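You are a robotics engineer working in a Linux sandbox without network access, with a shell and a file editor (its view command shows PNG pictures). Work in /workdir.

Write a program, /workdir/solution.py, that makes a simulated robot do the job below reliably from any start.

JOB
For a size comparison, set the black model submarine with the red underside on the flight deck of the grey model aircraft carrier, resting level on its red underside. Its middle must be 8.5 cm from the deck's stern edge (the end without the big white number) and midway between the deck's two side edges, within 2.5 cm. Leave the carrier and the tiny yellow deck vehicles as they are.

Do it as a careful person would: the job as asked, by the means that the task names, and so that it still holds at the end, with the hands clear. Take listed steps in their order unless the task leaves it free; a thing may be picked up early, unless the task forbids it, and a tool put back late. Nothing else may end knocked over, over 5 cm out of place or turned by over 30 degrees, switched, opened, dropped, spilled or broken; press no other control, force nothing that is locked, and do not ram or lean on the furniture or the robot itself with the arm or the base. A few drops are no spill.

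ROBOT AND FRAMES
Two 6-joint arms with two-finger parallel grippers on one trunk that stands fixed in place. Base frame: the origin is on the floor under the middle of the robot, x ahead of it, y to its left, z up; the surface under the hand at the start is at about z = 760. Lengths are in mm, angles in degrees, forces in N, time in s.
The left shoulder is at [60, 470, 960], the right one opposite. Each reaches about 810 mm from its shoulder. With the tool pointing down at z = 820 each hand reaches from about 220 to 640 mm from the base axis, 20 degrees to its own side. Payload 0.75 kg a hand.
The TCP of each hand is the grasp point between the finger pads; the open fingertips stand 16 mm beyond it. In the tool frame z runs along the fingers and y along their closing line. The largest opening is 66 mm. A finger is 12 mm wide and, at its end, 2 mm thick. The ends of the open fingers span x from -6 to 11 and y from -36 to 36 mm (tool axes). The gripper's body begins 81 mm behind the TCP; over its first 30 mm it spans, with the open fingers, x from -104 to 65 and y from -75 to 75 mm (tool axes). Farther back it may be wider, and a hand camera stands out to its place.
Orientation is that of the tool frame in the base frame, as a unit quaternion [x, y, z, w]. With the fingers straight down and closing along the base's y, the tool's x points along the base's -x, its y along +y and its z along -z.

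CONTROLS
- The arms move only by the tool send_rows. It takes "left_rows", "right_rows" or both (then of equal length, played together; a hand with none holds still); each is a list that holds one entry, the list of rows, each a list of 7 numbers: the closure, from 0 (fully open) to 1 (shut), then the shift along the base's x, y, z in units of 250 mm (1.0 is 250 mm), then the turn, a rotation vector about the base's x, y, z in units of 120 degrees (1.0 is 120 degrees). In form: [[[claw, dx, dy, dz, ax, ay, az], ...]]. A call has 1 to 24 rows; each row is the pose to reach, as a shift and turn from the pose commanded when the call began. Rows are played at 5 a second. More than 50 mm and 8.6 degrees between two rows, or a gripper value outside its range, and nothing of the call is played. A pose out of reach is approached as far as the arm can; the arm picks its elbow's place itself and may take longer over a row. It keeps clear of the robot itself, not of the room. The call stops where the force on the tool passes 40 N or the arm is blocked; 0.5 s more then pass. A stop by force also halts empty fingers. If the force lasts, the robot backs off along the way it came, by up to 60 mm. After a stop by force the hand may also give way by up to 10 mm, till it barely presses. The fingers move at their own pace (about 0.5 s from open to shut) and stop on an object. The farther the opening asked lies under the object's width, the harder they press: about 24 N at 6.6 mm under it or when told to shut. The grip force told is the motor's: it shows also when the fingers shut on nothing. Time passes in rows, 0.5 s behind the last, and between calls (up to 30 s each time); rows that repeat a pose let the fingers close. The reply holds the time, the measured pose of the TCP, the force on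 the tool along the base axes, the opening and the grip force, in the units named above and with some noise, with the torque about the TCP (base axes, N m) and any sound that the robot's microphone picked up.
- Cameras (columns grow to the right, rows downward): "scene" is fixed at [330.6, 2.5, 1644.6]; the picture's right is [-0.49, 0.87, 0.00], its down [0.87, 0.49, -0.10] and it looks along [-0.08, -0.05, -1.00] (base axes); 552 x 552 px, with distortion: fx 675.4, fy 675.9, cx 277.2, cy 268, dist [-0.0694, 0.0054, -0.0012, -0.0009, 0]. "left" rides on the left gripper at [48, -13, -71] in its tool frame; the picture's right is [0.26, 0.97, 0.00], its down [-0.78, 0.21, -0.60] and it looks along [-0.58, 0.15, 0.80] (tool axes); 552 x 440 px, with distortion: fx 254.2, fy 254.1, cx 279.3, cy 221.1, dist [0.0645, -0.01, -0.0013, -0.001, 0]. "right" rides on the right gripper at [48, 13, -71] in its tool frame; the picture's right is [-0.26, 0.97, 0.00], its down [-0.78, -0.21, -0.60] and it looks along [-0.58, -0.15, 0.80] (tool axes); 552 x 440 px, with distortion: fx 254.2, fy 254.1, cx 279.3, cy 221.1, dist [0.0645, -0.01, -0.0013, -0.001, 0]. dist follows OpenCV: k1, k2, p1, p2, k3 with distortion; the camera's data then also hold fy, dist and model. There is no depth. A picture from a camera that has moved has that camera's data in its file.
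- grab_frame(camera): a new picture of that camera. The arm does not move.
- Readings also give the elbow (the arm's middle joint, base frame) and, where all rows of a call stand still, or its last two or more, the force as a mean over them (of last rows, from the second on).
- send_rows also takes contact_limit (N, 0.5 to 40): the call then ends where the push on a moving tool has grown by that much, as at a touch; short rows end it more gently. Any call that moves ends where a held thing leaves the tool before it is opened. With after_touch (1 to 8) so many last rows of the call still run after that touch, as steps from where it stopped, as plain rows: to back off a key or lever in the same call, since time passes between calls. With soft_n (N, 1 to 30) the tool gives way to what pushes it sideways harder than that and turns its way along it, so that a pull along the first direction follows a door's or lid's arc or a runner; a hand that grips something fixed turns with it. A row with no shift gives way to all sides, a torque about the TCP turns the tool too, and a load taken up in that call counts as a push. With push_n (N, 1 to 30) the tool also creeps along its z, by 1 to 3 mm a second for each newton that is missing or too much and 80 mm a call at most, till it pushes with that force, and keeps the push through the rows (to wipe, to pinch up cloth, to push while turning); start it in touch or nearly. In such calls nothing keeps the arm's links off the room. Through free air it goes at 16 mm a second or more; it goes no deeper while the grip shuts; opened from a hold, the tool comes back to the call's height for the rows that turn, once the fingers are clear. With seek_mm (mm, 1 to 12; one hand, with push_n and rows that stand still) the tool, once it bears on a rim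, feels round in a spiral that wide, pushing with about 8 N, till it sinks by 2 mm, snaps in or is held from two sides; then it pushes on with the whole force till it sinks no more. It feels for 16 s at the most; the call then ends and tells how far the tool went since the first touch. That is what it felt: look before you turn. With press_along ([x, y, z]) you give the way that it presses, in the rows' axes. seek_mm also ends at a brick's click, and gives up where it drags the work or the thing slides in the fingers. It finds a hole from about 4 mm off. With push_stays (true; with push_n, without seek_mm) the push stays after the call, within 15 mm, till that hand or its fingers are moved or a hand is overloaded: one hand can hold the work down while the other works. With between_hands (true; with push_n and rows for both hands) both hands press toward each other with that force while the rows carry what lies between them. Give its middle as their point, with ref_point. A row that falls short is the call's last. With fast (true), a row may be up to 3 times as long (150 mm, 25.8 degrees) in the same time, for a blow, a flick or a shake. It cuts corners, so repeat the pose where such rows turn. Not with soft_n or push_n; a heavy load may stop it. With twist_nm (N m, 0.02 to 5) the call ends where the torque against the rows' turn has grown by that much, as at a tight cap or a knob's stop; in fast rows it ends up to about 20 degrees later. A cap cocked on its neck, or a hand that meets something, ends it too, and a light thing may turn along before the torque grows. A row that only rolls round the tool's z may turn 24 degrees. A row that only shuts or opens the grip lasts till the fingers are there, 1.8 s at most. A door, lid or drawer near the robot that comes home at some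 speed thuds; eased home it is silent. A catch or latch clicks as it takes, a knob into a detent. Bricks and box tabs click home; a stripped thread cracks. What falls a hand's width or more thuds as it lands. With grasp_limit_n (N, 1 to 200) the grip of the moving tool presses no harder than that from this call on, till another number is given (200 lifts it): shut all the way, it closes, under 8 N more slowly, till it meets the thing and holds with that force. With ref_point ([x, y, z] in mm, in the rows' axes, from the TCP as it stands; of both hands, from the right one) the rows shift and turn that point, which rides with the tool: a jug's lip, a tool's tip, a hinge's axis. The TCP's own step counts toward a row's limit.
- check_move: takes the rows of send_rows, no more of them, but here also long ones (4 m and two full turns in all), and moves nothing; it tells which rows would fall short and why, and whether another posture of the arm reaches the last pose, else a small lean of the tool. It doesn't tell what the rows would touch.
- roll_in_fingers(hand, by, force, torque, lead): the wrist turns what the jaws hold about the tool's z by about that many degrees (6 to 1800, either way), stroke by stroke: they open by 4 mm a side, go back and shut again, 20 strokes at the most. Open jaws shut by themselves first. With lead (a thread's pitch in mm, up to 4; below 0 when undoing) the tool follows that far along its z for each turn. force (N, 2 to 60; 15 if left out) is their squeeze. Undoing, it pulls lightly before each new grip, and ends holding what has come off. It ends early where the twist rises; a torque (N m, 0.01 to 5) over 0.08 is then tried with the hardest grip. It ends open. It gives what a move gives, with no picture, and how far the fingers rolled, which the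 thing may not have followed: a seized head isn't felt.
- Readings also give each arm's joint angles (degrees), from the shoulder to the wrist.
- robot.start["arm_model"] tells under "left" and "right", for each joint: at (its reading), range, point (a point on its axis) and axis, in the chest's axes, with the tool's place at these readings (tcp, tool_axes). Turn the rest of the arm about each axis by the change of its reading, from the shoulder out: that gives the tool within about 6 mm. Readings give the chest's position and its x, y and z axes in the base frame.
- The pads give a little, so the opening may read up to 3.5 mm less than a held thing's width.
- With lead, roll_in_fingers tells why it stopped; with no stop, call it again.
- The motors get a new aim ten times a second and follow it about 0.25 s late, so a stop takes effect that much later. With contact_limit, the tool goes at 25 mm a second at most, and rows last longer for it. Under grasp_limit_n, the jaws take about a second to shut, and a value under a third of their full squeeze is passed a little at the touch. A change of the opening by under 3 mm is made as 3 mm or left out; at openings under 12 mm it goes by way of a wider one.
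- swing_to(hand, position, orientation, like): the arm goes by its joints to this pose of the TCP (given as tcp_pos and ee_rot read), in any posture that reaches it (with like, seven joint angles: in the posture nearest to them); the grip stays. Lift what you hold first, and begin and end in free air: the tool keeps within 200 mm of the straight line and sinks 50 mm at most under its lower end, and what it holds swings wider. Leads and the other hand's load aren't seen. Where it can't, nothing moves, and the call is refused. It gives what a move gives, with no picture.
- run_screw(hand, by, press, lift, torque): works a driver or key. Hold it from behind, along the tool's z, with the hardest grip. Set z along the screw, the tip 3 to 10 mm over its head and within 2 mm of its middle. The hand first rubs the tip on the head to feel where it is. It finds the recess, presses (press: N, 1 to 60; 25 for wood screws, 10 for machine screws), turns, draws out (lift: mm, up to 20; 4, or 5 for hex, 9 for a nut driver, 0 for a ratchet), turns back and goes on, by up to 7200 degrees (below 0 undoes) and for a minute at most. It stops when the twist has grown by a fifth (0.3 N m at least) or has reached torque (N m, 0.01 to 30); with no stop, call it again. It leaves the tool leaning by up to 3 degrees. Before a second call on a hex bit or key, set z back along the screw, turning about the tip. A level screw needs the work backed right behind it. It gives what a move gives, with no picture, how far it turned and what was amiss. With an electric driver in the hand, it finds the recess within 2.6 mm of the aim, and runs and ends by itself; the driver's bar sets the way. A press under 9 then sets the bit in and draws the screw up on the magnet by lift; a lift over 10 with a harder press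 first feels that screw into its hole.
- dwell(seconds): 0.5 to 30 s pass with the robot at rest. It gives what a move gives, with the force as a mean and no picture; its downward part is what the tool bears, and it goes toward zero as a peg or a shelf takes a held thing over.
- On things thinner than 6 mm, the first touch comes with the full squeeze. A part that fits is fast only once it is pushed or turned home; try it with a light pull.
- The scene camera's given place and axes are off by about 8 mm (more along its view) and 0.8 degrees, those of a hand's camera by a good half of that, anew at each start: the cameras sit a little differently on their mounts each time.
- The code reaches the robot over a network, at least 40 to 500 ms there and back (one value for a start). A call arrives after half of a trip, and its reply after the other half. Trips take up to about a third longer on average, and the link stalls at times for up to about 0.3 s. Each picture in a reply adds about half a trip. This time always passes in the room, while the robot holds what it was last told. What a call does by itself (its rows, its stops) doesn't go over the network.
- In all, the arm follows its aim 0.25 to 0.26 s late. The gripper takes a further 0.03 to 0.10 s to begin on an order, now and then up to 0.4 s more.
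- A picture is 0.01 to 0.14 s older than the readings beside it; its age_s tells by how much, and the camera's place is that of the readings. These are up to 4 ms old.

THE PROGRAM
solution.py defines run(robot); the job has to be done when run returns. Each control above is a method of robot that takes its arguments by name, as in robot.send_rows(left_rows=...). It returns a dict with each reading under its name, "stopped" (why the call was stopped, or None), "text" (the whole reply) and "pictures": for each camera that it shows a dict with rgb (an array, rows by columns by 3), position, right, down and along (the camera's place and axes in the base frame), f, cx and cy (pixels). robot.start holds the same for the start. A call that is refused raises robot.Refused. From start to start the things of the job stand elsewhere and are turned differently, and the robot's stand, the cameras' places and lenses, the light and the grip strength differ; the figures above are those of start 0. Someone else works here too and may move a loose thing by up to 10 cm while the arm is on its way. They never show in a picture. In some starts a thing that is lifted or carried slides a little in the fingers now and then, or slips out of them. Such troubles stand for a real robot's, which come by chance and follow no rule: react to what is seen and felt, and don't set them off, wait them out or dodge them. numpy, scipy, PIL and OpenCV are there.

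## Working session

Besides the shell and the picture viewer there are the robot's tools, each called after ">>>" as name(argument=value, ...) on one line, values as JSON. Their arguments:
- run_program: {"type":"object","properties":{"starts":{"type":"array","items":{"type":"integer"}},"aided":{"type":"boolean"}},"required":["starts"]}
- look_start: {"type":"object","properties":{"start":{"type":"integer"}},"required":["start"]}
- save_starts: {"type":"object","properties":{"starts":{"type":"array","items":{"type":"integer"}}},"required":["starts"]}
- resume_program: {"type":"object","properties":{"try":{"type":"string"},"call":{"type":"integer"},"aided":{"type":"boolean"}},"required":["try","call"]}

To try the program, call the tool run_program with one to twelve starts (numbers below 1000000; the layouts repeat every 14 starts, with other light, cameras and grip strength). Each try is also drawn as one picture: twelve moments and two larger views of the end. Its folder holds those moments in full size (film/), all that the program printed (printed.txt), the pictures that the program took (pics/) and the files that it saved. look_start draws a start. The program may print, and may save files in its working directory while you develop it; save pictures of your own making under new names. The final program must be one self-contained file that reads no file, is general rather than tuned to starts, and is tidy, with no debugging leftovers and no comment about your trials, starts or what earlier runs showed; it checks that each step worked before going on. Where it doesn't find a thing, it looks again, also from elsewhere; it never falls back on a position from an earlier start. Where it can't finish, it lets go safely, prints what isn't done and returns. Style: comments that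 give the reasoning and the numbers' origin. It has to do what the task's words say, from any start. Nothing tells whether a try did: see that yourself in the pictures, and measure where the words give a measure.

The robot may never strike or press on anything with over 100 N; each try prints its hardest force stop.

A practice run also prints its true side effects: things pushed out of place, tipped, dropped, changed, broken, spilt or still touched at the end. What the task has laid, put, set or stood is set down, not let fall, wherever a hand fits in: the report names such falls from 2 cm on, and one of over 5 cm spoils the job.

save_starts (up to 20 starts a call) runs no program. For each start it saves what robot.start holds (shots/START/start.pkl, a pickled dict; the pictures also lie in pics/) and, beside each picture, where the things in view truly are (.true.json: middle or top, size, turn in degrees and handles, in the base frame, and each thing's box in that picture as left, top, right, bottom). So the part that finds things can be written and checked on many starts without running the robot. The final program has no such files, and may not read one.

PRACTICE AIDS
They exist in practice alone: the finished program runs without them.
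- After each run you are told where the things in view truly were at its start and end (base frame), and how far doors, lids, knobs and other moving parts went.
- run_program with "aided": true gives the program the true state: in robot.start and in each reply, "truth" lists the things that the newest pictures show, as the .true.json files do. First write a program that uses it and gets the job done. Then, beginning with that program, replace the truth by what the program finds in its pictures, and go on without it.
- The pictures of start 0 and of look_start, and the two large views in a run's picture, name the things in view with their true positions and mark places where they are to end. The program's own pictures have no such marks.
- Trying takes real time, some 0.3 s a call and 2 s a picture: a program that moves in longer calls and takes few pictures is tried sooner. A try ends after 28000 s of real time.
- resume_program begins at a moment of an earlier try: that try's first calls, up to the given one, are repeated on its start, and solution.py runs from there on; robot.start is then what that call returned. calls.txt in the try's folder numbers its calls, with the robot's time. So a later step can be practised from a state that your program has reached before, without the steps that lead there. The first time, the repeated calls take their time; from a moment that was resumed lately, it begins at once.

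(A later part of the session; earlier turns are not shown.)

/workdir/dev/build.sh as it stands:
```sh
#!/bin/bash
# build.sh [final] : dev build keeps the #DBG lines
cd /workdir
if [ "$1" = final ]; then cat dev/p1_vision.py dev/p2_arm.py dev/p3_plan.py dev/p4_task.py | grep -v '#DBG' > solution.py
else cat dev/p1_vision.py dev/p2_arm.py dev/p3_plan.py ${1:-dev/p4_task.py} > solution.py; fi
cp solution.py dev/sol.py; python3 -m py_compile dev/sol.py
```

```bash
cd /workdir; cat dev/p4_task.py; cat dev/t4.py; cat dev/brief.py
```

```text
# ---------------------------------------------------------------------------------------------
# The job
# ---------------------------------------------------------------------------------------------
PARKING = [(300, 560, 1080), (130, 620, 1130)]      # for the left hand; the right one mirrors it
TABLE_AREA = Raster(120, 760, -620, 620, 2.0)
DECK_AREA = Raster(-170, 400, -160, 140, 2.0)
NEAR_AREA = Raster(-210, 210, -160, 160, 1.5)       # round a submarine moved by up to 100 mm
SURFACES = [(0.0, DECK_OUTLINE), (BOARD_Z - DECK_Z, [(-112, -117), (520, -117), (520, 91), (-112, 91)])]
KEEL = np.array([(-30, 0, 0), (50, 0, 0)])          # the hull is full width between these
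SAIL = np.array([(x, y, z) for x in (26, 47) for y in (-4, 4) for z in (0, 28)])
UP = np.array([0, 0, 1.0])
ROLL_PER_MM = 6.0       # a finger that pushes the hull rolls it: 6.4 degrees, less its slip
# Under 8 N the fingers close slowly and do not kick the hull.  It is thin plastic, which the full
# squeeze of some 30 N can crush, and it weighs well under 1 N.
TOUCH_FORCE, GRIP_FORCE = 5, 12
# The job allows 25 mm and asks for "level"; these leave room for the errors of measuring.
NEAR_ENOUGH, LEVEL_ENOUGH = 16.0, 5.5


class Job:
    def __init__(self, robot):
        self.link = Link(robot)
        self.hands = [Hand(self.link, side) for side in ("left", "right")]
        self.deck = self.sub = None     # poses, as last seen
        self.scene_deck = None          # the deck's pose by the scene camera
        self.surveyed = None            # the hand and turn that deck and sub were measured with
        self.held = None                # the submarine's pose in the tool frame
        self.taken = None               # the stance and the place that it was lifted from
        self.note = self.link.note; self.link.job = self  #DBG

    @property
    def goal(self):
        return self.deck @ pose((0, 0, HULL_RADIUS))

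    def rise(self, hand):
        """Up to travelling height, in the plane of the fingers, which may flank the hull."""
        across = hand.pose[:3, 1]
        up = unit(UP - across * across[2])
        if (climb := TRAVEL_Z - hand.pose[2, 3]) > 10:
            reach = max(hand.stretch(hand.pose), EASY_REACH)
            hand.go(hand.drawn_in(nudged(hand.pose, up * climb / up[2]), reach), tolerance=15)

    def hover(self, stance, spot, **options):
        """Over spot at travelling height."""
        self.rise(stance.hand)
        target = stance.hand.drawn_in(stance.over(spot, TRAVEL_Z - spot[2, 3]), WRIST_REACH)
        stance.hand.go(target, by_joints=True, **options)

    def park(self, hand, spot=PARKING[0]):
        self.rise(hand)
        place = np.multiply(spot, (1, np.sign(hand.shoulder[1]), 1))
        if norm(hand.pose[:3, 3] - place) > 30:
            hand.go(pose(place, yaw=180, roll=180), tolerance=25, speed=200, by_joints=True)

    # ------------------------------------------ looking --------------------------------------
    def overview(self):
        """Rough places from the scene camera, with the arms out of its way."""
        self.deck = self.scene_deck = self.sub = self.surveyed = None
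        best = 0.12                     # bare wood and deck score less
        for spot in PARKING:
            for hand in sorted(self.hands, key=lambda hand: hand.pose[2, 3]):
                self.park(hand, spot)
            view = self.link.picture("scene")
            if (deck := find_deck(view)) is None:
                continue
            self.deck = self.scene_deck = deck
            for frame, area in ((pose((0, 0, TABLE_Z + HULL_RADIUS)), TABLE_AREA),
                                (self.goal, DECK_AREA)):
                score, sub = search_sub(view, frame, area, range(0, 360, 4))
                sub = self.on_surface(sub, view.eye)
                self.note('scene deck', deck[:3, 3], heading(deck), 'sub', score, sub[:3, 3], heading(sub))  #DBG
                if score > best:
                    best, self.sub = score, sub
            if best > 0.3:
                return
        for hand in self.hands:
            if self.deck is None:
                hand.go(hand.home_pose, speed=200, by_joints=True)
                self.deck = find_deck(hand.look(), 4.0)
                self.park(hand)
        if self.deck is None:
            raise Trouble("the carrier is not seen")

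    def on_surface(self, sub, eye):
        """sub, moved along the line of sight onto the first surface that is under it."""
        way = sub[:3, 3] - eye
        for z, corners in [*SURFACES, (TABLE_Z - DECK_Z, None)]:
            place = eye + way * (self.goal[2, 3] + z - eye[2]) / way[2]
            if corners is None or cv2.pointPolygonTest(
                    np.float32(corners), apply(inv(self.deck), place)[:2].tolist(), False) > 0:
                return pose(place, heading(sub))

    def facing(self, stance, height):
        """A pose that high over the deck, within easy reach, with the camera turned to its paint."""
        hand = stance.hand
        # The paint to be seen lies aft, or amidships for an arm that is far from the stern.
        along = 30 if hand.stretch(self.goal @ stance.tool) < WRIST_REACH + 80 else 180
        paint, tool = apply(self.deck, (along, 0, 0)), stance.over(self.goal, height)
        for turning in (False, True, True, True):
            camera = tool @ hand.mount
            ray = camera[:3, :3] @ unit(np.array([0, -0.2, 1]))     # just above the fingertips
            way = paint - camera[:3, 3]
            if turning:
                tool = nudged(tool, 0, np.degrees(np.cross(ray, unit(way))))
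            else:
                tool = nudged(tool, way - ray * way[2] / ray[2])
            tool = hand.drawn_in(tool)
        return tool, AFT_DECK if along < 100 else WHOLE_DECK

    def survey(self, stance):
        """Find where the camera sits and how the hand truly stands, from looks at the deck.

        One picture of so narrow a deck leaves its tilt open by several degrees.  But the arm
        moves true to a millimetre, so how the deck shifts from picture to picture settles that.
        """
        hand, rough, top = stance.hand, self.deck, TRAVEL_Z - self.goal[2, 3]
        for other in self.hands:
            if other is not hand:
                self.park(other)
        self.rise(hand)
        hand.set_opening(40)
        hand.offsets, shifts, sightings = np.zeros(6), [], []
        for height in (top + 90, top + 10, 60, top + 50, top + 130):
            target, paint = self.facing(stance, height)
            if height < top:        # the closest look counts most, so take it as when setting down
                target, paint = stance.over(self.goal, height), AFT_DECK
                if not sightings or stance.rate(nudged(self.goal, 40 * UP), self.deck) is None:
                    continue
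            elif len(sightings) > 2 and shifts or hand.solve(target) is None:
                continue
            self.rise(hand)
            hand.go(target, by_joints=height >= top, tolerance=12)
            view = hand.look()
            view.pose = hand.stated_mount
            if (shift := camera_shift(view, hand.opening)) is not None:
                shifts.append(shift)
                hand.mount = nudged(hand.stated_mount, np.median(shifts, 0))
            view.pose = hand.pose @ hand.mount
            seen = deck_in_hand_view(view, self.deck, *((40, 2.0) if sightings else (130, 5.0)), paint)
            self.note('survey', height, view.match, 'shift', shift, seen is not None and gap(self.deck, seen))  #DBG
            if seen is not None:
                sightings.append((hand.frozen(), inv(view.pose) @ seen))
                self.deck = hand.calibrate(sightings, rough)
        if len(sightings) < 2 or not shifts:
            raise Trouble(f"the {hand.side} camera does not see both deck and fingertips")
        self.deck, self.surveyed = hand.calibrate(sightings, rough), (hand, stance.turn)
        # Beyond all errors together, it is the carrier that has moved, and not the submarine.
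        if self.sub is not None and norm(gap(rough, self.deck) * (1, 1, 0, 0, 0, 8)) < 45:
            self.sub = self.deck @ inv(rough) @ self.sub

    def spot_sub(self, view, guess, z_sigma=4.0):
        """The submarine's pose in a hand's picture, at the guess or round about; or None."""
        fits = [fit_sub(view, guess, (5, 5, z_sigma, 3, 0.4 * z_sigma))]
        for z in (TABLE_Z, DECK_Z):
            if fits[-1][2] and fits[-1][1] > 0.75:
                break
            frame = pose((*guess[:2, 3], self.goal[2, 3] + z - DECK_Z), heading(guess))
            rough = search_sub(view, frame, NEAR_AREA, range(0, 360, 4))[1]
            fits.append(fit_sub(view, self.on_surface(rough, view.eye), (5, 5, 5, 3, 2)))
        sub, quality, hatches = max(fits, key=lambda fit: fit[1] + 0.1 * fit[2])
        self.note('spot', quality, hatches, sub[:3, 3], np.array([heading(sub), pitch_of(sub), roll_of(sub)]), 'moved', gap(guess, sub)[:3])  #DBG
        return sub if hatches and quality > 0.6 else None

    def look_round(self):
        """Search along the carrier's near side with the hands' cameras."""
        side = np.sign(inv(self.deck)[1, 3])
        for hand in self.hands:
            stance = min((Stance(hand, turn, 30, 0, 0, 40, 0) for turn in (0, 180)),
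                         key=lambda stance: hand.stretch(self.goal @ stance.tool))
            if self.surveyed != (hand, stance.turn):
                self.survey(stance)
            for x in (-80, 60, 200, 340, 480):
                spot = self.goal @ pose((x, 120 * side, 0))
                if stance.rate(nudged(spot, 100 * UP), self.deck) is not None:
                    self.hover(stance, spot, tolerance=15)
                    if (sub := self.spot_sub(hand.look(), spot)) is not None:
                        return sub
        raise Trouble("the submarine is not seen")

    def carrier_moved(self):
        """Whether the scene camera sees the carrier elsewhere now; the deck's pose then follows."""
        if self.scene_deck is None:
            return False
        view = self.link.picture("scene")
        seen = find_deck(view, last=self.scene_deck)
        self.note('carrier', view.match, seen is not None and gap(self.scene_deck, seen))  #DBG
        if seen is None or norm(gap(self.scene_deck, seen) * (1, 1, 0, 0, 0, 3)) < 10:
            return False
        self.deck, self.scene_deck = self.deck @ inv(self.scene_deck) @ seen, seen
        return True

    # ------------------------------------------ taking ---------------------------------------
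    def approach(self, pick):
        """Come down over the hull in steps, looking at each; False if it is not as planned."""
        hand, planned = pick.hand, self.sub
        top = TRAVEL_Z - planned[2, 3]
        self.rise(hand)
        hand.set_opening(pick.opening)
        for height in [top] + [h for h in (110, 55, 25) if h < top - 30]:
            hand.go(pick.over(self.sub, height), speed=100, by_joints=height == top)
            sub = self.spot_sub(hand.look(), self.sub)
            if sub is None and height < top:
                self.rise(hand)
                sub = self.spot_sub(hand.look(), self.sub)
            self.sub = sub
            if sub is None or norm(gap(level(planned), level(sub)) * (1, 1, 1, 0, 0, 2)) > 9:
                return False
        return True

    def straddle(self, pick, roll):
        """Bring the open fingers down round the hull, placed so that they roll it to that angle.

        It rolls as far as the first finger pushes it, so half a millimetre off centre matters.
        The same effect rights a hull that lies on its bilge.
        """
        def height():
            return hand.pose[2, 3] - pick.over(self.sub, 0)[2, 3]

        hand, room = pick.hand, pick.opening / 2 - HULL_RADIUS - 3
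        for _ in range(6):
            sub = self.spot_sub(hand.look(), self.sub)
            if sub is None or abs((inv(hand.pose) @ sub)[1, 3]) > hand.opening / 2 - 5:
                raise Trouble("the submarine is not between the fingers")
            self.sub = sub
            if height() < 0.3 * pick.depth:
                push = np.clip((roll_of(sub) - roll) / ROLL_PER_MM, -room, room)
                hand.centre_on(apply(level(sub), (0, push, 0)))
                self.note('push', push, 'height', height())  #DBG
                if height() < 0.4 * pick.depth:
                    return
            hand.lower(height(), level(sub)[:3, :3] @ pick.up)
        raise Trouble("the fingers do not get down round the submarine")

    def grip(self, pick, place, goal):
        """Shut the fingers on the hull, again if need be, so that it can be set down level."""
        hand, roll = pick.hand, pick.lean - place.lean
        hand.move(pick.over(self.sub, 5), speed=25)
        for attempt in range(5):
            self.straddle(pick, roll)
            before = hand.pose  #DBG
            hand.set_opening(0, 0.2, grasp_limit_n=TOUCH_FORCE)
            hand.set_opening(0, 0.4, grasp_limit_n=GRIP_FORCE)
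            if not hand.holding:
                raise Trouble("the fingers have not caught the submarine")
            self.held = inv(hand.pose) @ self.sub
            self.held[1, 3] = 0
            self.held = self.measure_held(hand, (4, 2, 3, 2, 3))
            self.note('GRIP wanted', roll, 'got', roll_of(hand.pose @ self.held), 'in tool', self.held[:3, 3], 'jump', (inv(before) @ hand.pose)[:3, 3])  #DBG
            # A gripped hull marks the fingers' middle more exactly than their edges did.
            correction = (0, -0.7 * self.held[1, 3], 0)
            hand.mount, self.held = nudged(hand.mount, correction), nudged(self.held, correction)
            self.sub = hand.pose @ self.held
            # A few degrees can be made good by leaning the hand when the hull is set down.
            left = roll_of(self.levelled(place, goal, 10) @ self.held)
            if (abs(roll_of(self.sub) - roll) < 7 + attempt and abs(left) < 2 + attempt
                    or attempt == 4):
                return
            hand.set_opening(pick.opening, 1.2)

    def measure_held(self, hand, sigma):
        """The hull's pose in the grip, from a new picture; as it was if the fit is no good."""
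        view, tool = hand.look(), hand.pose
        sub, quality, hatches = fit_sub(view, tool @ self.held, sigma)
        self.note('held', quality, hatches, hand.opening, sub[:3, 3], np.array([heading(sub), pitch_of(sub), roll_of(sub)]), 'moved', gap(tool @ self.held, sub))  #DBG
        return inv(tool) @ sub if hatches and quality > 0.55 else self.held

    def see_held(self, hand):
        """Check on the hull in the grip, where it may slide; the pads only keep it centred."""
        held = self.measure_held(hand, (6, 0.4, 4, 0.5, 9))
        # The changing background alone moves the fit by up to 1 mm and 2 degrees.
        if abs(gap(self.held, held) * (2, 2, 2, 1, 1, 1)).max() > 2:
            self.held = held

    # ------------------------------------------ putting --------------------------------------
    def carry(self, pick, place, goal):
        hand = pick.hand
        route = plan_route(pick, place, self.sub, goal, self.held, self.deck)
        self.note('route', route and np.array([(inv(self.deck) @ T)[:3, 3] for T in route]).round().tolist())  #DBG
        self.taken = (pick, level(self.sub))
        if route is None:       # a wide turn, say: that is safe only above the island
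            self.hover(place, goal, speed=80)
            route = [place.over(goal, 30)]
        for target in route:
            if norm(gap(hand.pose, target)[:3]) > 8:
                hand.go(target, speed=70, tolerance=8)
                self.see_held(hand)

    def levelled(self, place, goal, height):
        """The tool's pose that holds the hull level over the goal, or as nearly as is possible."""
        hand, planned = place.hand, place.over(goal, height)
        exact = nudged(goal, height * UP) @ inv(self.held)
        for share in (1.0, 0.7, 0.4):
            tool = hand.drawn_in(between(planned, exact, share), WRIST_REACH + 3)
            if (hand.solve(tool) is not None
                    and clearance(nudged(tool, (6 - height) * UP), RELEASE, self.deck) > 0):
                return tool
        return planned

    def set_down(self, place, goal):
        hand, surface = place.hand, goal[2, 3] - HULL_RADIUS
        for height in (28, 10):
            hand.go(self.levelled(place, goal, height), speed=35, tolerance=4)
            self.see_held(hand)
        # Stop just short of touching: pressed with as little as 1 N, the carrier is dragged.
        keel = apply(hand.pose @ self.held, KEEL)[:, 2].min() - HULL_RADIUS - surface
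        tips = apply(hand.pose, gripper_points(RELEASE))[:, 2].min() - surface
        self.note('keel', keel, 'tips', tips)  #DBG
        hand.lower(min(keel - 2, tips - tip_gap(goal)), UP)
        sub = hand.pose @ self.held
        self.sub = pose((*sub[:2, 3], goal[2, 3]), heading(sub), roll=roll_of(sub))
        if not hand.holding:
            raise Trouble("the submarine slipped out of the fingers")
        hand.set_opening(RELEASE, 1.6)
        self.note('released, tips', apply(hand.pose, gripper_points(RELEASE))[:, 2].min() - surface); hand.look()  #DBG
        self.held = self.taken = None
        across = hand.pose[:3, 1]
        out = nudged(hand.pose, 25 * unit(UP - across * across[2]))
        hand.go(hand.drawn_in(out, WRIST_REACH + 6), speed=30, tolerance=12)

    def inspect(self, place):
        """Measure the submarine and the deck under it in one picture from above."""
        hand = place.hand
        hand.set_opening(46)
        hand.go(place.over(self.sub, 65), speed=60, tolerance=10)
        view = hand.look()
        # Its height is held fast, or the shadow beside the hull would pass for part of it.
        self.sub = self.spot_sub(view, self.sub, 0.15)
        if self.sub is None:
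            raise Trouble("the submarine is not seen where it was set down")
        for part in (SUB_SKIN, SAIL):
            view.black_out(apply(self.sub, part))
        seen = deck_in_hand_view(view, self.deck, 20, 0.4)
        self.note('deck again', view.match, seen is not None and gap(self.deck, seen))  #DBG
        if seen is not None:
            self.deck = level(seen)
        elif self.carrier_moved():
            raise Trouble("the carrier has been moved")
        self.note('result', (inv(self.goal) @ self.sub)[:3, 3], roll_of(self.sub))  #DBG

    def amiss(self, slack):
        """What is wrong with the way the submarine lies, or None."""
        distance, roll = norm(gap(self.goal, self.sub)[:3]), abs(roll_of(self.sub))
        if distance > NEAR_ENOUGH or roll > LEVEL_ENOUGH + slack:
            return f"the submarine lies {distance:.0f} mm off, rolled by {roll:.0f} degrees"

    def let_go(self, hand):
        """After trouble: a lifted hull goes back where it came from, or at least down."""
        if hand.holding and self.taken is not None:
            try:
                self.hover(*self.taken, speed=80)
                self.set_down(*self.taken)
            except (Trouble, self.link.robot.Refused) as trouble:
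                print(f"Trouble: {trouble}.")
                if hand.holding:
                    sub = hand.pose @ self.held
                    fall = sub[2, 3] - self.on_surface(sub, sub[:3, 3] + UP * 1000)[2, 3]
                    hand.lower(fall - 3, UP)
        if hand.closure == 1:
            if not hand.holding:
                self.rise(hand)
            hand.set_opening(RELEASE, 1.6)

    # ------------------------------------------ the whole ------------------------------------
    def plan(self):
        # Best along the deck and heading as the ship does, but the job leaves the heading free.
        # Askew by 20 degrees the hull is still all on the deck, and the wrist up to 30 mm nearer.
        goals = [(0.5 * abs(turn), self.goal @ pose(yaw=turn)) for turn in (0, 10, 20, -10)]
        goals.append((25, self.goal @ pose(yaw=180)))
        plan = plan_move(self.hands, self.sub, goals, self.deck)
        if plan is None:
            # Neither hand reaches both places: pass it on along the table beside the board.
            goals = [(0.1 * x + turn / 10, self.goal @ pose((x, -165, TABLE_Z - DECK_Z), turn))
                     for x in (0, 40, 80, 120) for turn in (0, 180)]
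            goals = [goal for goal in goals if norm(gap(self.sub, goal[1])[:3]) > 30]
            plan = plan_move(self.hands, self.sub, goals, self.deck)
        if plan is None:
            raise Trouble("no hand can take the submarine where it lies")
        self.note('PLAN', plan[0].text, '->', plan[1].lean, (inv(self.deck) @ self.sub)[:3, 3], heading(inv(self.deck) @ plan[2]))  #DBG
        return plan

    def attempt(self, slack):
        """Take the submarine, unless it lies well already, and set it down; then measure."""
        if self.sub is None:
            self.overview()
        for _ in range(8):
            if self.sub is None:
                self.sub = self.look_round()
            pick, place, goal = self.plan()
            if self.surveyed != (pick.hand, pick.turn):
                self.survey(pick)
            elif self.approach(pick):
                break
        else:
            raise Trouble("the submarine does not stay in one place")
        if not self.amiss(slack):
            return self.inspect(pick)
        self.grip(pick, place, goal)
        if self.carrier_moved():
            raise Trouble("the carrier has been moved")
        self.carry(pick, place, goal)
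        in_deck = inv(self.deck) @ goal
        if self.carrier_moved():
            goal = self.deck @ in_deck
            if place.rate(goal, self.deck) is None:
                raise Trouble("the carrier has been moved out of reach")
            self.hover(place, goal, speed=80)
        self.set_down(place, goal)
        self.inspect(place)


def run(robot):
    job, amiss = Job(robot), None
    for attempt in range(7):
        try:
            if job.sub is None:
                for hand in job.hands:
                    job.let_go(hand)
                job.held = job.taken = None
            # Each further go risks a knock, so a degree more of roll is let pass each time.
            job.attempt(slack=attempt)
            if not (amiss := job.amiss(slack=attempt)):
                break
        except (Trouble, robot.Refused) as trouble:
            amiss, job.sub = str(trouble), None
            job.note('TROUBLE', trouble); job.surveyed and job.surveyed[0].look()  #DBG
        print(f"Trouble: {amiss}.")
    for hand in job.hands:
        try:
            job.let_go(hand)
            job.park(hand)
        except (Trouble, robot.Refused) as trouble:
            print(f"The {hand.side} hand is not parked: {trouble}.")
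    print(f"Not done: {amiss}." if amiss else "Done: the submarine rests on the aft flight deck.")
    job.link.picture("scene")  #DBG
    import pickle; pickle.dump(job.link.log, open('log.pkl', 'wb'))  #DBG
import sys,time,pickle;sys.path.insert(0,'/workdir/dev')
from sol import *
from cam import truth
import os;os.chdir('/tmp')
class R:pass
for s in range(14):
  for ro in map(int,sys.argv[1:]):
    r=R();r.start=pickle.load(open(f'/workdir/shots/{s}/start.pkl','rb'));T=truth(s);link=Link(r);hands=[Hand(link,h) for h in('left','right')]
    deck=pose(T['aft flight deck']['top'],T['aft flight deck']['yaw']+180);sub=pose(np.array(T['model submarine']['centre'])-(0,0,8),T['model submarine']['yaw']+180,roll=ro)
    t=time.time();goal=deck@pose((0,0,9));p=plan_move(hands,sub,[(0,goal),(25,goal@pose(yaw=180))],deck);t=time.time()-t
    rt=plan_route(*p[:2],sub,p[2],inv(p[0].over(sub,0))@sub,deck)
    print(s,ro,(inv(deck)@sub)[:2,3].round(),p and (p[0].text,p[1].lean,round(heading(inv(deck)@p[2])),p[0].hand.solve(p[0].over(sub,0)).round()[[2,4]],p[0].hand.solve(p[1].over(p[2],0)).round()[[2,4]]),round(t,1),rt and (inv(deck)@rt[1])[:3,3].round())
import sys,re
# compact account of a run: truth (when it changes) next to the main estimates
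for run in sys.argv[1:]:
    print('==',run,open(run+'/printed.txt').read().strip()[-600:]);prev=None;miss=[]
    for l in open(run+'/notes.txt'):
        l=re.sub(r'\[ ','[',re.sub(' +',' ',l.strip()));w=l.split()
        if w[1]=='PIC':
            t=re.findall(r'\(\[(.*?)\], (\S+), (\S+)\)',l);cur=' | '.join(a.replace('.0','').replace(',','')+' y'+b.replace('.0','')+(' t'+c if c!='None' else '') for a,b,c in t);pic=w[2]
        elif w[1]=='miss': miss.append(w[2])
        elif w[1]=='push': print(' ',l,'misses',' '.join(miss));miss=[]
        elif w[1] in ('GRIP','result','TROUBLE','PLAN','released,') or (w[1]=='go' and 'None' not in l) or (w[1]=='carrier' and ('False' in l or max(abs(float(x)) for x in re.findall(r'\[(.*?)\]',l)[0].split())>3)):
            print(' ',l[:150],'  P%s %s'%(pic,cur) if cur!=prev else '');prev=cur
        elif w[1]=='held' and (w[3]=='0' or float(w[2])<0.5 or max(abs(float(x)) for x in re.findall(r'\[(.*?)\]',l)[2].split())>2.5) and lastw!='opening': print('   ',l[:130],'P%s %s'%(pic,cur))
        elif w[1]=='spot' and (w[3]=='0' or float(w[2])<0.7): print('   ',l[:110],'P%s %s'%(pic,cur))
        if w[1]!='PIC': lastw=w[1]
```

```bash
cd /workdir/dev; sed -i 's/p=plan_move(hands,sub,\[(0,goal),(25,goal@pose(yaw=180))\],deck)/p=plan_move(hands,sub,[(0.5*abs(t_),goal@pose(yaw=t_)) for t_ in (0,10,20,-10)]+[(25,goal@pose(yaw=180))],deck)/' t4.py; sed -i 's/p and (p\[0\].text,/p and (p[0].text,round(p[0].hand.stretch(p[0].over(sub,0))),round(p[0].hand.stretch(p[1].over(p[2],0))),/' t4.py; ./build.sh; OMP_NUM_THREADS=1 python3 t4.py 0
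```

```text
0 0 [   0. -163.] ('left turn 0 pitch 30 along 4 lean 0 open 40 depth 6.5', 457, 564, 0, 0, array([93., 26.]), array([54., 57.])) 0.1 [   4. -155.  -43.]
1 0 [ 115. -157.] ('left turn 180 pitch 10 along 4 lean 5 open 40 depth 6.1', 461, 384, 0, 0, array([92., 62.]), array([113.,  63.])) 3.0 [   4. -155.  -41.]
2 0 [ 147. -171.] ('left turn 0 pitch 45 along -20 lean 5 open 40 depth 6.1', 570, 559, 0, 20, array([51., 31.]), array([57., 38.])) 3.8 [ -20. -155.  -45.]
3 0 [ -14. -166.] ('left turn 0 pitch 35 along 4 lean 0 open 40 depth 6.5', 422, 560, 0, 0, array([103.,  27.]), array([56., 57.])) 0.5 [   4. -155.  -44.]
4 0 [  86. -189.] ('left turn 180 pitch 10 along 4 lean 0 open 40 depth 6.5', 433, 384, 0, 0, array([100.,  57.]), array([113.,  63.])) 2.4 [   4. -155.  -42.]
5 0 [   0. -175.] ('left turn 0 pitch 45 along -20 lean 0 open 40 depth 6.5', 462, 559, 0, 20, array([92., 31.]), array([57., 38.])) 2.8 [ -20. -155.  -45.]
6 0 [  94. -141.] ('left turn 0 pitch 40 along 4 lean 10 open 28 depth 5.3', 536, 565, 0, 10, array([67., 23.]), array([53., 47.])) 6.5 [   4. -155.  -43.]
7 0 [ 123. -174.] ('left turn 0 pitch 35 along 4 lean 0 open 40 depth 6.5', 527, 560, 0, 0, array([70., 32.]), array([56., 57.])) 0.2 [   4. -155.  -44.]
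8 0 [ 124. -171.] ('left turn 180 pitch 10 along 4 lean 0 open 40 depth 6.5', 420, 339, 0, 0, array([104.,  56.]), array([123.,  59.])) 1.5 [   4. -155.  -42.]
9 0 [   6. -160.] ('left turn 0 pitch 30 along 4 lean 0 open 40 depth 6.5', 463, 564, 0, 0, array([91., 27.]), array([54., 57.])) 0.2 [   4. -155.  -43.]
10 0 [ 161. -162.] ('left turn 0 pitch 30 along 4 lean 5 open 40 depth 6.1', 503, 501, 0, 0, array([79., 27.]), array([80., 50.])) 0.3 [   4. -155.  -43.]
11 0 [  67. -176.] ('left turn 0 pitch 35 along 4 lean 0 open 40 depth 6.5', 479, 560, 0, 0, array([87., 27.]), array([56., 57.])) 0.3 [   4. -155.  -44.]
12 0 [ 118. -198.] ('left turn 0 pitch 35 along 4 lean 0 open 40 depth 6.5', 511, 560, 0, 0, array([76., 29.]), array([56., 57.])) 0.3 [   4. -155.  -44.]
13 0 [ -24. -142.] ('left turn 0 pitch 30 along -20 lean 5 open 28 depth 6.5', 450, 571, 0, 10, array([95., 25.]), array([50., 56.])) 6.3 [ -20. -155.  -43.]
```

>>> run_program(starts=[30,33,34,25,32,36,35,41], aided=true)

```text
start 30: the program ran to its end; ended at 477 s after 276 calls; force stops 0; side effects: none; picture: runs/016_start30/film.png
truly, at the start (base frame, mm): model submarine middle [391.0, -162.0, 777.0], turned 90.0 degrees; aft flight deck top [562.0, -15.0, 842.0], turned 90.0 degrees; sprue stub middle [572.0, -282.0, 848.0], turned 90.0 degrees; tiny fire truck middle [574.0, -272.0, 849.0], turned 90.0 degrees; tiny tow tractor middle [561.0, -238.0, 847.0], turned 90.0 degrees; tiny tow tractor middle [578.0, -244.0, 847.0], turned 90.0 degrees; sprue stub middle [580.0, -252.0, 844.0], turned 90.0 degrees; tiny crash crane middle [577.0, -188.0, 852.0], turned 90.0 degrees; model aircraft carrier middle [564.0, -204.0, 856.0], turned 90.0 degrees; wooden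 display base middle [549.0, -219.0, 775.0], turned 90.0 degrees; history plaque middle [624.0, -361.0, 786.0], turned 90.0 degrees; aircraft sprue middle [676.0, -256.0, 778.0], turned 90.0 degrees; sanding stick middle [669.0, -252.0, 761.0], turned 90.0 degrees; plain dark runner middle [677.0, -249.0, 765.0], turned 90.0 degrees; tiny wide delta jet middle [700.0, -310.0, 768.0], turned 90.0 degrees; dark runner with a side branch middle [688.0, -255.0, 762.0], turned 90.0 degrees
truly, at the end (base frame, mm): model submarine middle [562.0, -13.0, 859.0], turned 110.0 degrees; aft flight deck top [562.0, -15.0, 842.0], turned 90.0 degrees; turntable platter middle [510.0, -715.0, 810.0], turned to -0.0 degrees (shut 0.0, open 360.0); display turntable middle [534.0, -715.0, 775.0], turned 90.0 degrees
truly, parts that move: turntable platter turns from 0 (shut) to 360 (open) degrees: -0 at the start, -0 to -0 on the way, -0 at the end; dial turns from 0 (shut) to 355 (open) degrees: 0 at the start, 0 to 0 on the way, 0 at the end; booklet cover turns from 0 (shut) to 180 (open) degrees: -0 at the start, -0 to -0 on the way, -0 at the end
Trouble: the submarine lies 184 mm off, rolled by 2 degrees.
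Done: the submarine rests on the aft flight deck.

start 33: the program ran to its end; ended at 251 s after 109 calls; force stops 0; side effects: none; picture: runs/016_start33/film.png
truly, at the start (base frame, mm): model submarine middle [387.0, -15.0, 777.0], turned 90.0 degrees; aft flight deck top [562.0, -15.0, 842.0], turned 90.0 degrees; model aircraft carrier middle [564.0, -204.0, 856.0], turned 90.0 degrees; tiny tow tractor middle [561.0, -238.0, 847.0], turned 90.0 degrees; tiny crash crane middle [577.0, -188.0, 852.0], turned 90.0 degrees; tiny fire truck middle [574.0, -272.0, 849.0], turned 90.0 degrees; wooden display base middle [549.0, -219.0, 775.0], turned 90.0 degrees
truly, at the end (base frame, mm): model submarine middle [567.0, -9.0, 859.0], turned 110.0 degrees; aft flight deck top [562.0, -15.0, 842.0], turned 90.0 degrees; turntable platter middle [510.0, -715.0, 810.0], turned to -0.0 degrees (shut 0.0, open 360.0); display turntable middle [534.0, -715.0, 775.0], turned 90.0 degrees
truly, parts that move: dial turns from 0 (shut) to 355 (open) degrees: 0 at the start, 0 to 0 on the way, 0 at the end; turntable platter turns from 0 (shut) to 360 (open) degrees: -0 at the start, -0 to -0 on the way, -0 at the end; booklet cover turns from 0 (shut) to 180 (open) degrees: -0 at the start, -0 to -0 on the way, -0 at the end
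Trouble: the left camera does not see both deck and fingertips.
Done: the submarine rests on the aft flight deck.

start 34: the program ran to its end; ended at 180 s after 91 calls; force stops 0; side effects: none; picture: runs/016_start34/film.png
truly, at the start (base frame, mm): model submarine middle [371.0, -109.0, 777.0], turned 90.0 degrees; aft flight deck top [512.0, -15.0, 842.0], turned 90.0 degrees; tiny tow tractor middle [511.0, -238.0, 847.0], turned 90.0 degrees; tiny fire truck middle [524.0, -272.0, 849.0], turned 90.0 degrees; tiny tow tractor middle [528.0, -244.0, 847.0], turned 90.0 degrees; sprue stub middle [522.0, -281.0, 848.0], turned 90.0 degrees; tiny crash crane middle [527.0, -188.0, 852.0], turned 90.0 degrees; model aircraft carrier middle [514.0, -204.0, 856.0], turned 90.0 degrees; wooden display base middle [500.0, -219.0, 775.0], turned 90.0 degrees; plain light sprue rod middle [621.0, 60.0, 764.0], turned 90.0 degrees; thick dark runner with an end pin middle [619.0, 13.0, 765.0], turned 90.0 degrees; light runner with three pins middle [632.0, 45.0, 765.0], turned 90.0 degrees; dark T-shaped runner middle [629.0, -5.0, 765.0], turned 90.0 degrees; ship nameplate middle [584.0, -206.0, 786.0], turned 90.0 degrees; long light runner with a short branch middle [642.0, 20.0, 765.0], turned 90.0 degrees; thin dark sprue rod middle [653.0, 36.0, 764.0], turned 93.0 degrees
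truly, at the end (base frame, mm): model submarine middle [515.0, -15.0, 859.0], turned 100.0 degrees; aft flight deck top [512.0, -15.0, 842.0], turned 90.0 degrees; turntable platter middle [460.0, -715.0, 810.0], turned to -0.0 degrees (shut 0.0, open 360.0); display turntable middle [484.0, -715.0, 775.0], turned 90.0 degrees; turntable switch middle [563.0, -725.0, 795.0], slid to 0.0 (shut 0.0, open 10.0); tiny fire truck middle [524.0, -272.0, 849.0], turned 90.0 degrees
truly, parts that move: turntable platter turns from 0 (shut) to 360 (open) degrees: -0 at the start, -0 to -0 on the way, -0 at the end; booklet cover turns from 0 (shut) to 180 (open) degrees: -0 at the start, -0 to -0 on the way, -0 at the end; turntable switch slides from 0 (shut) to 10 (open) mm: 0 at the start, 0 to 0 on the way, 0 at the end
Done: the submarine rests on the aft flight deck.

start 25: the program ran to its end; ended at 175 s after 83 calls; force stops 0; side effects: none; picture: runs/016_start25/film.png
truly, at the start (base frame, mm): model submarine middle [336.0, -32.0, 777.0], turned 90.0 degrees; aft flight deck top [512.0, 35.0, 842.0], turned 90.0 degrees; tiny tow tractor middle [511.0, -188.0, 847.0], turned 90.0 degrees; tiny fire truck middle [524.0, -222.0, 849.0], turned 90.0 degrees; tiny tow tractor middle [528.0, -194.0, 847.0], turned 90.0 degrees; sprue stub middle [522.0, -232.0, 848.0], turned 90.0 degrees; sprue stub middle [530.0, -202.0, 844.0], turned 90.0 degrees; tiny crash crane middle [527.0, -138.0, 852.0], turned 90.0 degrees; model aircraft carrier middle [514.0, -154.0, 856.0], turned 90.0 degrees; wooden display base middle [499.0, -169.0, 775.0], turned 90.0 degrees; ship nameplate middle [584.0, -157.0, 786.0], turned 90.0 degrees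; tiny wide-winged bomber middle [602.0, -170.0, 788.0], turned 90.0 degrees; history plaque middle [574.0, -311.0, 786.0], turned 90.0 degrees; tiny swept-wing attack jet middle [605.0, -228.0, 786.0], turned 89.0 degrees; tiny mid-size delta jet middle [605.0, -259.0, 786.0], turned 90.0 degrees; aircraft sprue middle [626.0, -206.0, 778.0], turned 90.0 degrees
truly, at the end (base frame, mm): model submarine middle [512.0, 37.0, 859.0], turned 89.0 degrees; aft flight deck top [512.0, 35.0, 842.0], turned 90.0 degrees; turntable platter middle [460.0, -665.0, 810.0], turned to -0.0 degrees (shut 0.0, open 360.0); display turntable middle [484.0, -665.0, 775.0], turned 90.0 degrees; turntable switch middle [563.0, -675.0, 795.0], slid to 0.0 (shut 0.0, open 10.0); mixer cup middle [425.0, -895.0, 821.0], turned to -0.0 degrees (shut 0.0, open 360.0)
truly, parts that move: turntable platter turns from 0 (shut) to 360 (open) degrees: -0 at the start, -0 to -0 on the way, -0 at the end; dial turns from 0 (shut) to 355 (open) degrees: 0 at the start, 0 to 0 on the way, 0 at the end; booklet cover turns from 0 (shut) to 180 (open) degrees: -0 at the start, -0 to -0 on the way, -0 at the end; turntable switch slides from 0 (shut) to 10 (open) mm: 0 at the start, 0 to 0 on the way, 0 at the end; mixer cup turns from 0 (shut) to 360 (open) degrees: -0 at the start, -0 to -0 on the way, -0 at the end
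Done: the submarine rests on the aft flight deck.

start 32: the program ran to its end; ended at 181 s after 86 calls; force stops 0; side effects: none; picture: runs/016_start32/film.png
truly, at the start (base frame, mm): model submarine middle [300.0, 157.0, 777.0], turned 135.0 degrees; aft flight deck top [373.0, 351.0, 842.0], turned 135.0 degrees; tiny tow tractor middle [530.0, 193.0, 847.0], turned 135.0 degrees; tiny fire truck middle [563.0, 178.0, 849.0], turned 135.0 degrees; model aircraft carrier middle [508.0, 219.0, 856.0], turned 135.0 degrees; tiny tow tractor middle [546.0, 200.0, 847.0], turned 135.0 degrees; plain light sprue rod middle [397.0, 481.0, 764.0], turned 135.0 degrees; tiny crash crane middle [506.0, 239.0, 852.0], turned 135.0 degrees; light runner with three pins middle [415.0, 479.0, 765.0], turned 135.0 degrees; wooden display base middle [508.0, 199.0, 775.0], turned 135.0 degrees; thick dark runner with an end pin middle [429.0, 447.0, 765.0], turned 135.0 degrees; thin dark sprue rod middle [437.0, 487.0, 764.0], turned 138.0 degrees; stubby thick light offcut middle [440.0, 493.0, 765.0], turned 135.0 degrees; long light runner with a short branch middle [440.0, 468.0, 765.0], turned 135.0 degrees; booklet cover middle [436.0, 534.0, 763.0], turned to -0.0 degrees (shut 0.0, open 180.0); instruction booklet middle [436.0, 534.0, 761.0], turned 134.0 degrees
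truly, at the end (base frame, mm): model submarine middle [370.0, 356.0, 859.0], turned 135.0 degrees; aft flight deck top [373.0, 351.0, 842.0], turned 135.0 degrees; plain light sprue rod middle [397.0, 481.0, 764.0], turned 135.0 degrees; light runner with three pins middle [415.0, 479.0, 765.0], turned 135.0 degrees; booklet cover middle [436.0, 534.0, 763.0], turned to -0.0 degrees (shut 0.0, open 180.0); instruction booklet middle [436.0, 534.0, 761.0], turned 134.0 degrees; stubby thick light offcut middle [440.0, 493.0, 765.0], turned 135.0 degrees; thin dark sprue rod middle [437.0, 487.0, 764.0], turned 138.0 degrees; long light runner with a short branch middle [440.0, 468.0, 765.0], turned 135.0 degrees; thick dark runner with an end pin middle [429.0, 447.0, 765.0], turned 135.0 degrees; long light runner with a long branch middle [452.0, 471.0, 765.0], turned 135.0 degrees; thin dark sprue rod middle [455.0, 476.0, 764.0], turned 135.0 degrees; very thin light sprue rod middle [445.0, 454.0, 764.0], turned 135.0 degrees; dark T-shaped runner middle [449.0, 441.0, 765.0], turned 135.0 degrees; short light pinned offcut middle [460.0, 459.0, 764.0], turned 135.0 degrees; short dark pinned offcut middle [451.0, 416.0, 764.0], turned 135.0 degrees
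truly, parts that move: booklet cover turns from 0 (shut) to 180 (open) degrees: -0 at the start, -0 to -0 on the way, -0 at the end; dial turns from 0 (shut) to 355 (open) degrees: 0 at the start, 0 to 0 on the way, 0 at the end
Done: the submarine rests on the aft flight deck.

start 36: the program ran to its end; ended at 232 s after 129 calls; force stops 0; side effects: none; picture: runs/016_start36/film.png
truly, at the start (base frame, mm): model submarine middle [304.0, 178.0, 777.0], turned 135.0 degrees; aft flight deck top [337.0, 387.0, 842.0], turned 135.0 degrees; plain light sprue rod middle [362.0, 516.0, 764.0], turned 135.0 degrees; light runner with three pins middle [380.0, 514.0, 765.0], turned 135.0 degrees; thick dark runner with an end pin middle [394.0, 482.0, 765.0], turned 135.0 degrees; long light runner with a short branch middle [404.0, 504.0, 765.0], turned 135.0 degrees; dark T-shaped runner middle [413.0, 477.0, 765.0], turned 135.0 degrees; very thin light sprue rod middle [410.0, 489.0, 764.0], turned 135.0 degrees; thin dark sprue rod middle [401.0, 523.0, 764.0], turned 138.0 degrees; short dark pinned offcut middle [416.0, 451.0, 764.0], turned 135.0 degrees; stubby thick light offcut middle [405.0, 529.0, 765.0], turned 135.0 degrees; long light runner with a long branch middle [417.0, 507.0, 765.0], turned 135.0 degrees; short light pinned offcut middle [424.0, 494.0, 764.0], turned 135.0 degrees; thin dark sprue rod middle [420.0, 511.0, 764.0], turned 135.0 degrees; short thin dark sprue rod middle [445.0, 478.0, 764.0], turned 135.0 degrees; booklet cover middle [401.0, 570.0, 763.0], turned to -0.0 degrees (shut 0.0, open 180.0)
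truly, at the end (base frame, mm): model submarine middle [339.0, 387.0, 859.0], turned 135.0 degrees; aft flight deck top [337.0, 387.0, 842.0], turned 135.0 degrees; plain light sprue rod middle [362.0, 516.0, 764.0], turned 135.0 degrees; light runner with three pins middle [380.0, 514.0, 765.0], turned 135.0 degrees; stubby thick light offcut middle [405.0, 529.0, 765.0], turned 135.0 degrees; thin dark sprue rod middle [401.0, 523.0, 764.0], turned 138.0 degrees; booklet cover middle [401.0, 570.0, 763.0], turned to -0.0 degrees (shut 0.0, open 180.0); instruction booklet middle [401.0, 570.0, 761.0], turned 134.0 degrees; long light runner with a short branch middle [404.0, 504.0, 765.0], turned 135.0 degrees; thick dark runner with an end pin middle [394.0, 482.0, 765.0], turned 135.0 degrees; long light runner with a long branch middle [417.0, 507.0, 765.0], turned 135.0 degrees; thin dark sprue rod middle [420.0, 511.0, 764.0], turned 135.0 degrees; very thin light sprue rod middle [410.0, 489.0, 764.0], turned 135.0 degrees; dark T-shaped runner middle [413.0, 477.0, 765.0], turned 135.0 degrees; short light pinned offcut middle [424.0, 494.0, 764.0], turned 135.0 degrees; short dark pinned offcut middle [416.0, 451.0, 764.0], turned 135.0 degrees
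truly, parts that move: booklet cover turns from 0 (shut) to 180 (open) degrees: -0 at the start, -0 to -0 on the way, -0 at the end
Done: the submarine rests on the aft flight deck.

start 35: the program ran to its end; ended at 173 s after 87 calls; force stops 0; side effects: none; picture: runs/016_start35/film.png
truly, at the start (base frame, mm): model submarine middle [338.0, -88.0, 777.0], turned 90.0 degrees; aft flight deck top [512.0, 35.0, 842.0], turned 90.0 degrees; tiny tow tractor middle [511.0, -188.0, 847.0], turned 90.0 degrees; tiny crash crane middle [527.0, -138.0, 852.0], turned 90.0 degrees; model aircraft carrier middle [514.0, -154.0, 856.0], turned 90.0 degrees; tiny tow tractor middle [528.0, -194.0, 847.0], turned 90.0 degrees; tiny fire truck middle [524.0, -222.0, 849.0], turned 90.0 degrees; sprue stub middle [522.0, -232.0, 848.0], turned 90.0 degrees; wooden display base middle [499.0, -169.0, 775.0], turned 90.0 degrees; ship nameplate middle [584.0, -157.0, 786.0], turned 90.0 degrees; thick dark runner with an end pin middle [619.0, 62.0, 765.0], turned 90.0 degrees; plain light sprue rod middle [621.0, 109.0, 764.0], turned 90.0 degrees; tiny wide-winged bomber middle [602.0, -170.0, 788.0], turned 90.0 degrees; light runner with three pins middle [632.0, 95.0, 765.0], turned 90.0 degrees; dark T-shaped runner middle [629.0, 45.0, 765.0], turned 90.0 degrees; tiny swept-wing attack jet middle [605.0, -228.0, 786.0], turned 89.0 degrees
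truly, at the end (base frame, mm): model submarine middle [517.0, 36.0, 859.0], turned 90.0 degrees; aft flight deck top [512.0, 35.0, 842.0], turned 90.0 degrees; turntable platter middle [460.0, -665.0, 810.0], turned to -0.0 degrees (shut 0.0, open 360.0); display turntable middle [484.0, -665.0, 775.0], turned 90.0 degrees; turntable switch middle [563.0, -675.0, 795.0], slid to 0.0 (shut 0.0, open 10.0); mixer cup middle [425.0, -895.0, 821.0], turned to -0.0 degrees (shut 0.0, open 360.0)
truly, parts that move: turntable platter turns from 0 (shut) to 360 (open) degrees: -0 at the start, -0 to -0 on the way, -0 at the end; turntable switch slides from 0 (shut) to 10 (open) mm: 0 at the start, 0 to 0 on the way, 0 at the end; booklet cover turns from 0 (shut) to 180 (open) degrees: -0 at the start, -0 to -0 on the way, -0 at the end; mixer cup turns from 0 (shut) to 360 (open) degrees: -0 at the start, -0 to -0 on the way, -0 at the end
Done: the submarine rests on the aft flight deck.

start 41: the program ran to its end; ended at 368 s after 209 calls; force stops 0; side effects: none; picture: runs/016_start41/film.png
truly, at the start (base frame, mm): model submarine middle [370.0, 9.0, 777.0], turned 90.0 degrees; aft flight deck top [512.0, -15.0, 842.0], turned 90.0 degrees; model aircraft carrier middle [514.0, -204.0, 856.0], turned 90.0 degrees; tiny crash crane middle [527.0, -188.0, 852.0], turned 90.0 degrees; tiny tow tractor middle [511.0, -238.0, 847.0], turned 90.0 degrees; tiny tow tractor middle [528.0, -244.0, 847.0], turned 90.0 degrees; sprue stub middle [530.0, -252.0, 844.0], turned 90.0 degrees; tiny fire truck middle [524.0, -272.0, 849.0], turned 90.0 degrees; sprue stub middle [522.0, -282.0, 848.0], turned 90.0 degrees; wooden display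 base middle [499.0, -219.0, 775.0], turned 90.0 degrees; ship nameplate middle [584.0, -207.0, 786.0], turned 90.0 degrees; tiny wide-winged bomber middle [602.0, -220.0, 788.0], turned 90.0 degrees; dark runner with a middle pin middle [613.0, -195.0, 765.0], turned 90.0 degrees; plain light sprue rod middle [621.0, 59.0, 764.0], turned 90.0 degrees; short dark pinned offcut middle [613.0, -25.0, 764.0], turned 90.0 degrees; sprue stub middle [636.0, -127.0, 762.0], turned 90.0 degrees
truly, at the end (base frame, mm): model submarine middle [516.0, -14.0, 859.0], turned 90.0 degrees; aft flight deck top [514.0, -16.0, 842.0], turned 90.0 degrees; turntable platter middle [460.0, -715.0, 810.0], turned to -0.0 degrees (shut 0.0, open 360.0); display turntable middle [484.0, -715.0, 775.0], turned 90.0 degrees; turntable switch middle [563.0, -725.0, 795.0], slid to 0.0 (shut 0.0, open 10.0); sprue stub middle [523.0, -282.0, 848.0], turned 90.0 degrees; tiny fire truck middle [525.0, -273.0, 849.0], turned 90.0 degrees
truly, parts that move: dial turns from 0 (shut) to 355 (open) degrees: 0 at the start, 0 to 0 on the way, 0 at the end; booklet cover turns from 0 (shut) to 180 (open) degrees: -0 at the start, -0 to -0 on the way, -0 at the end; turntable platter turns from 0 (shut) to 360 (open) degrees: -0 at the start, -0 to -0 on the way, -0 at the end; turntable switch slides from 0 (shut) to 10 (open) mm: 0 at the start, 0 to 0 on the way, 0 at the end
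Trouble: the fingers do not get down round the submarine.
Done: the submarine rests on the aft flight deck.
```

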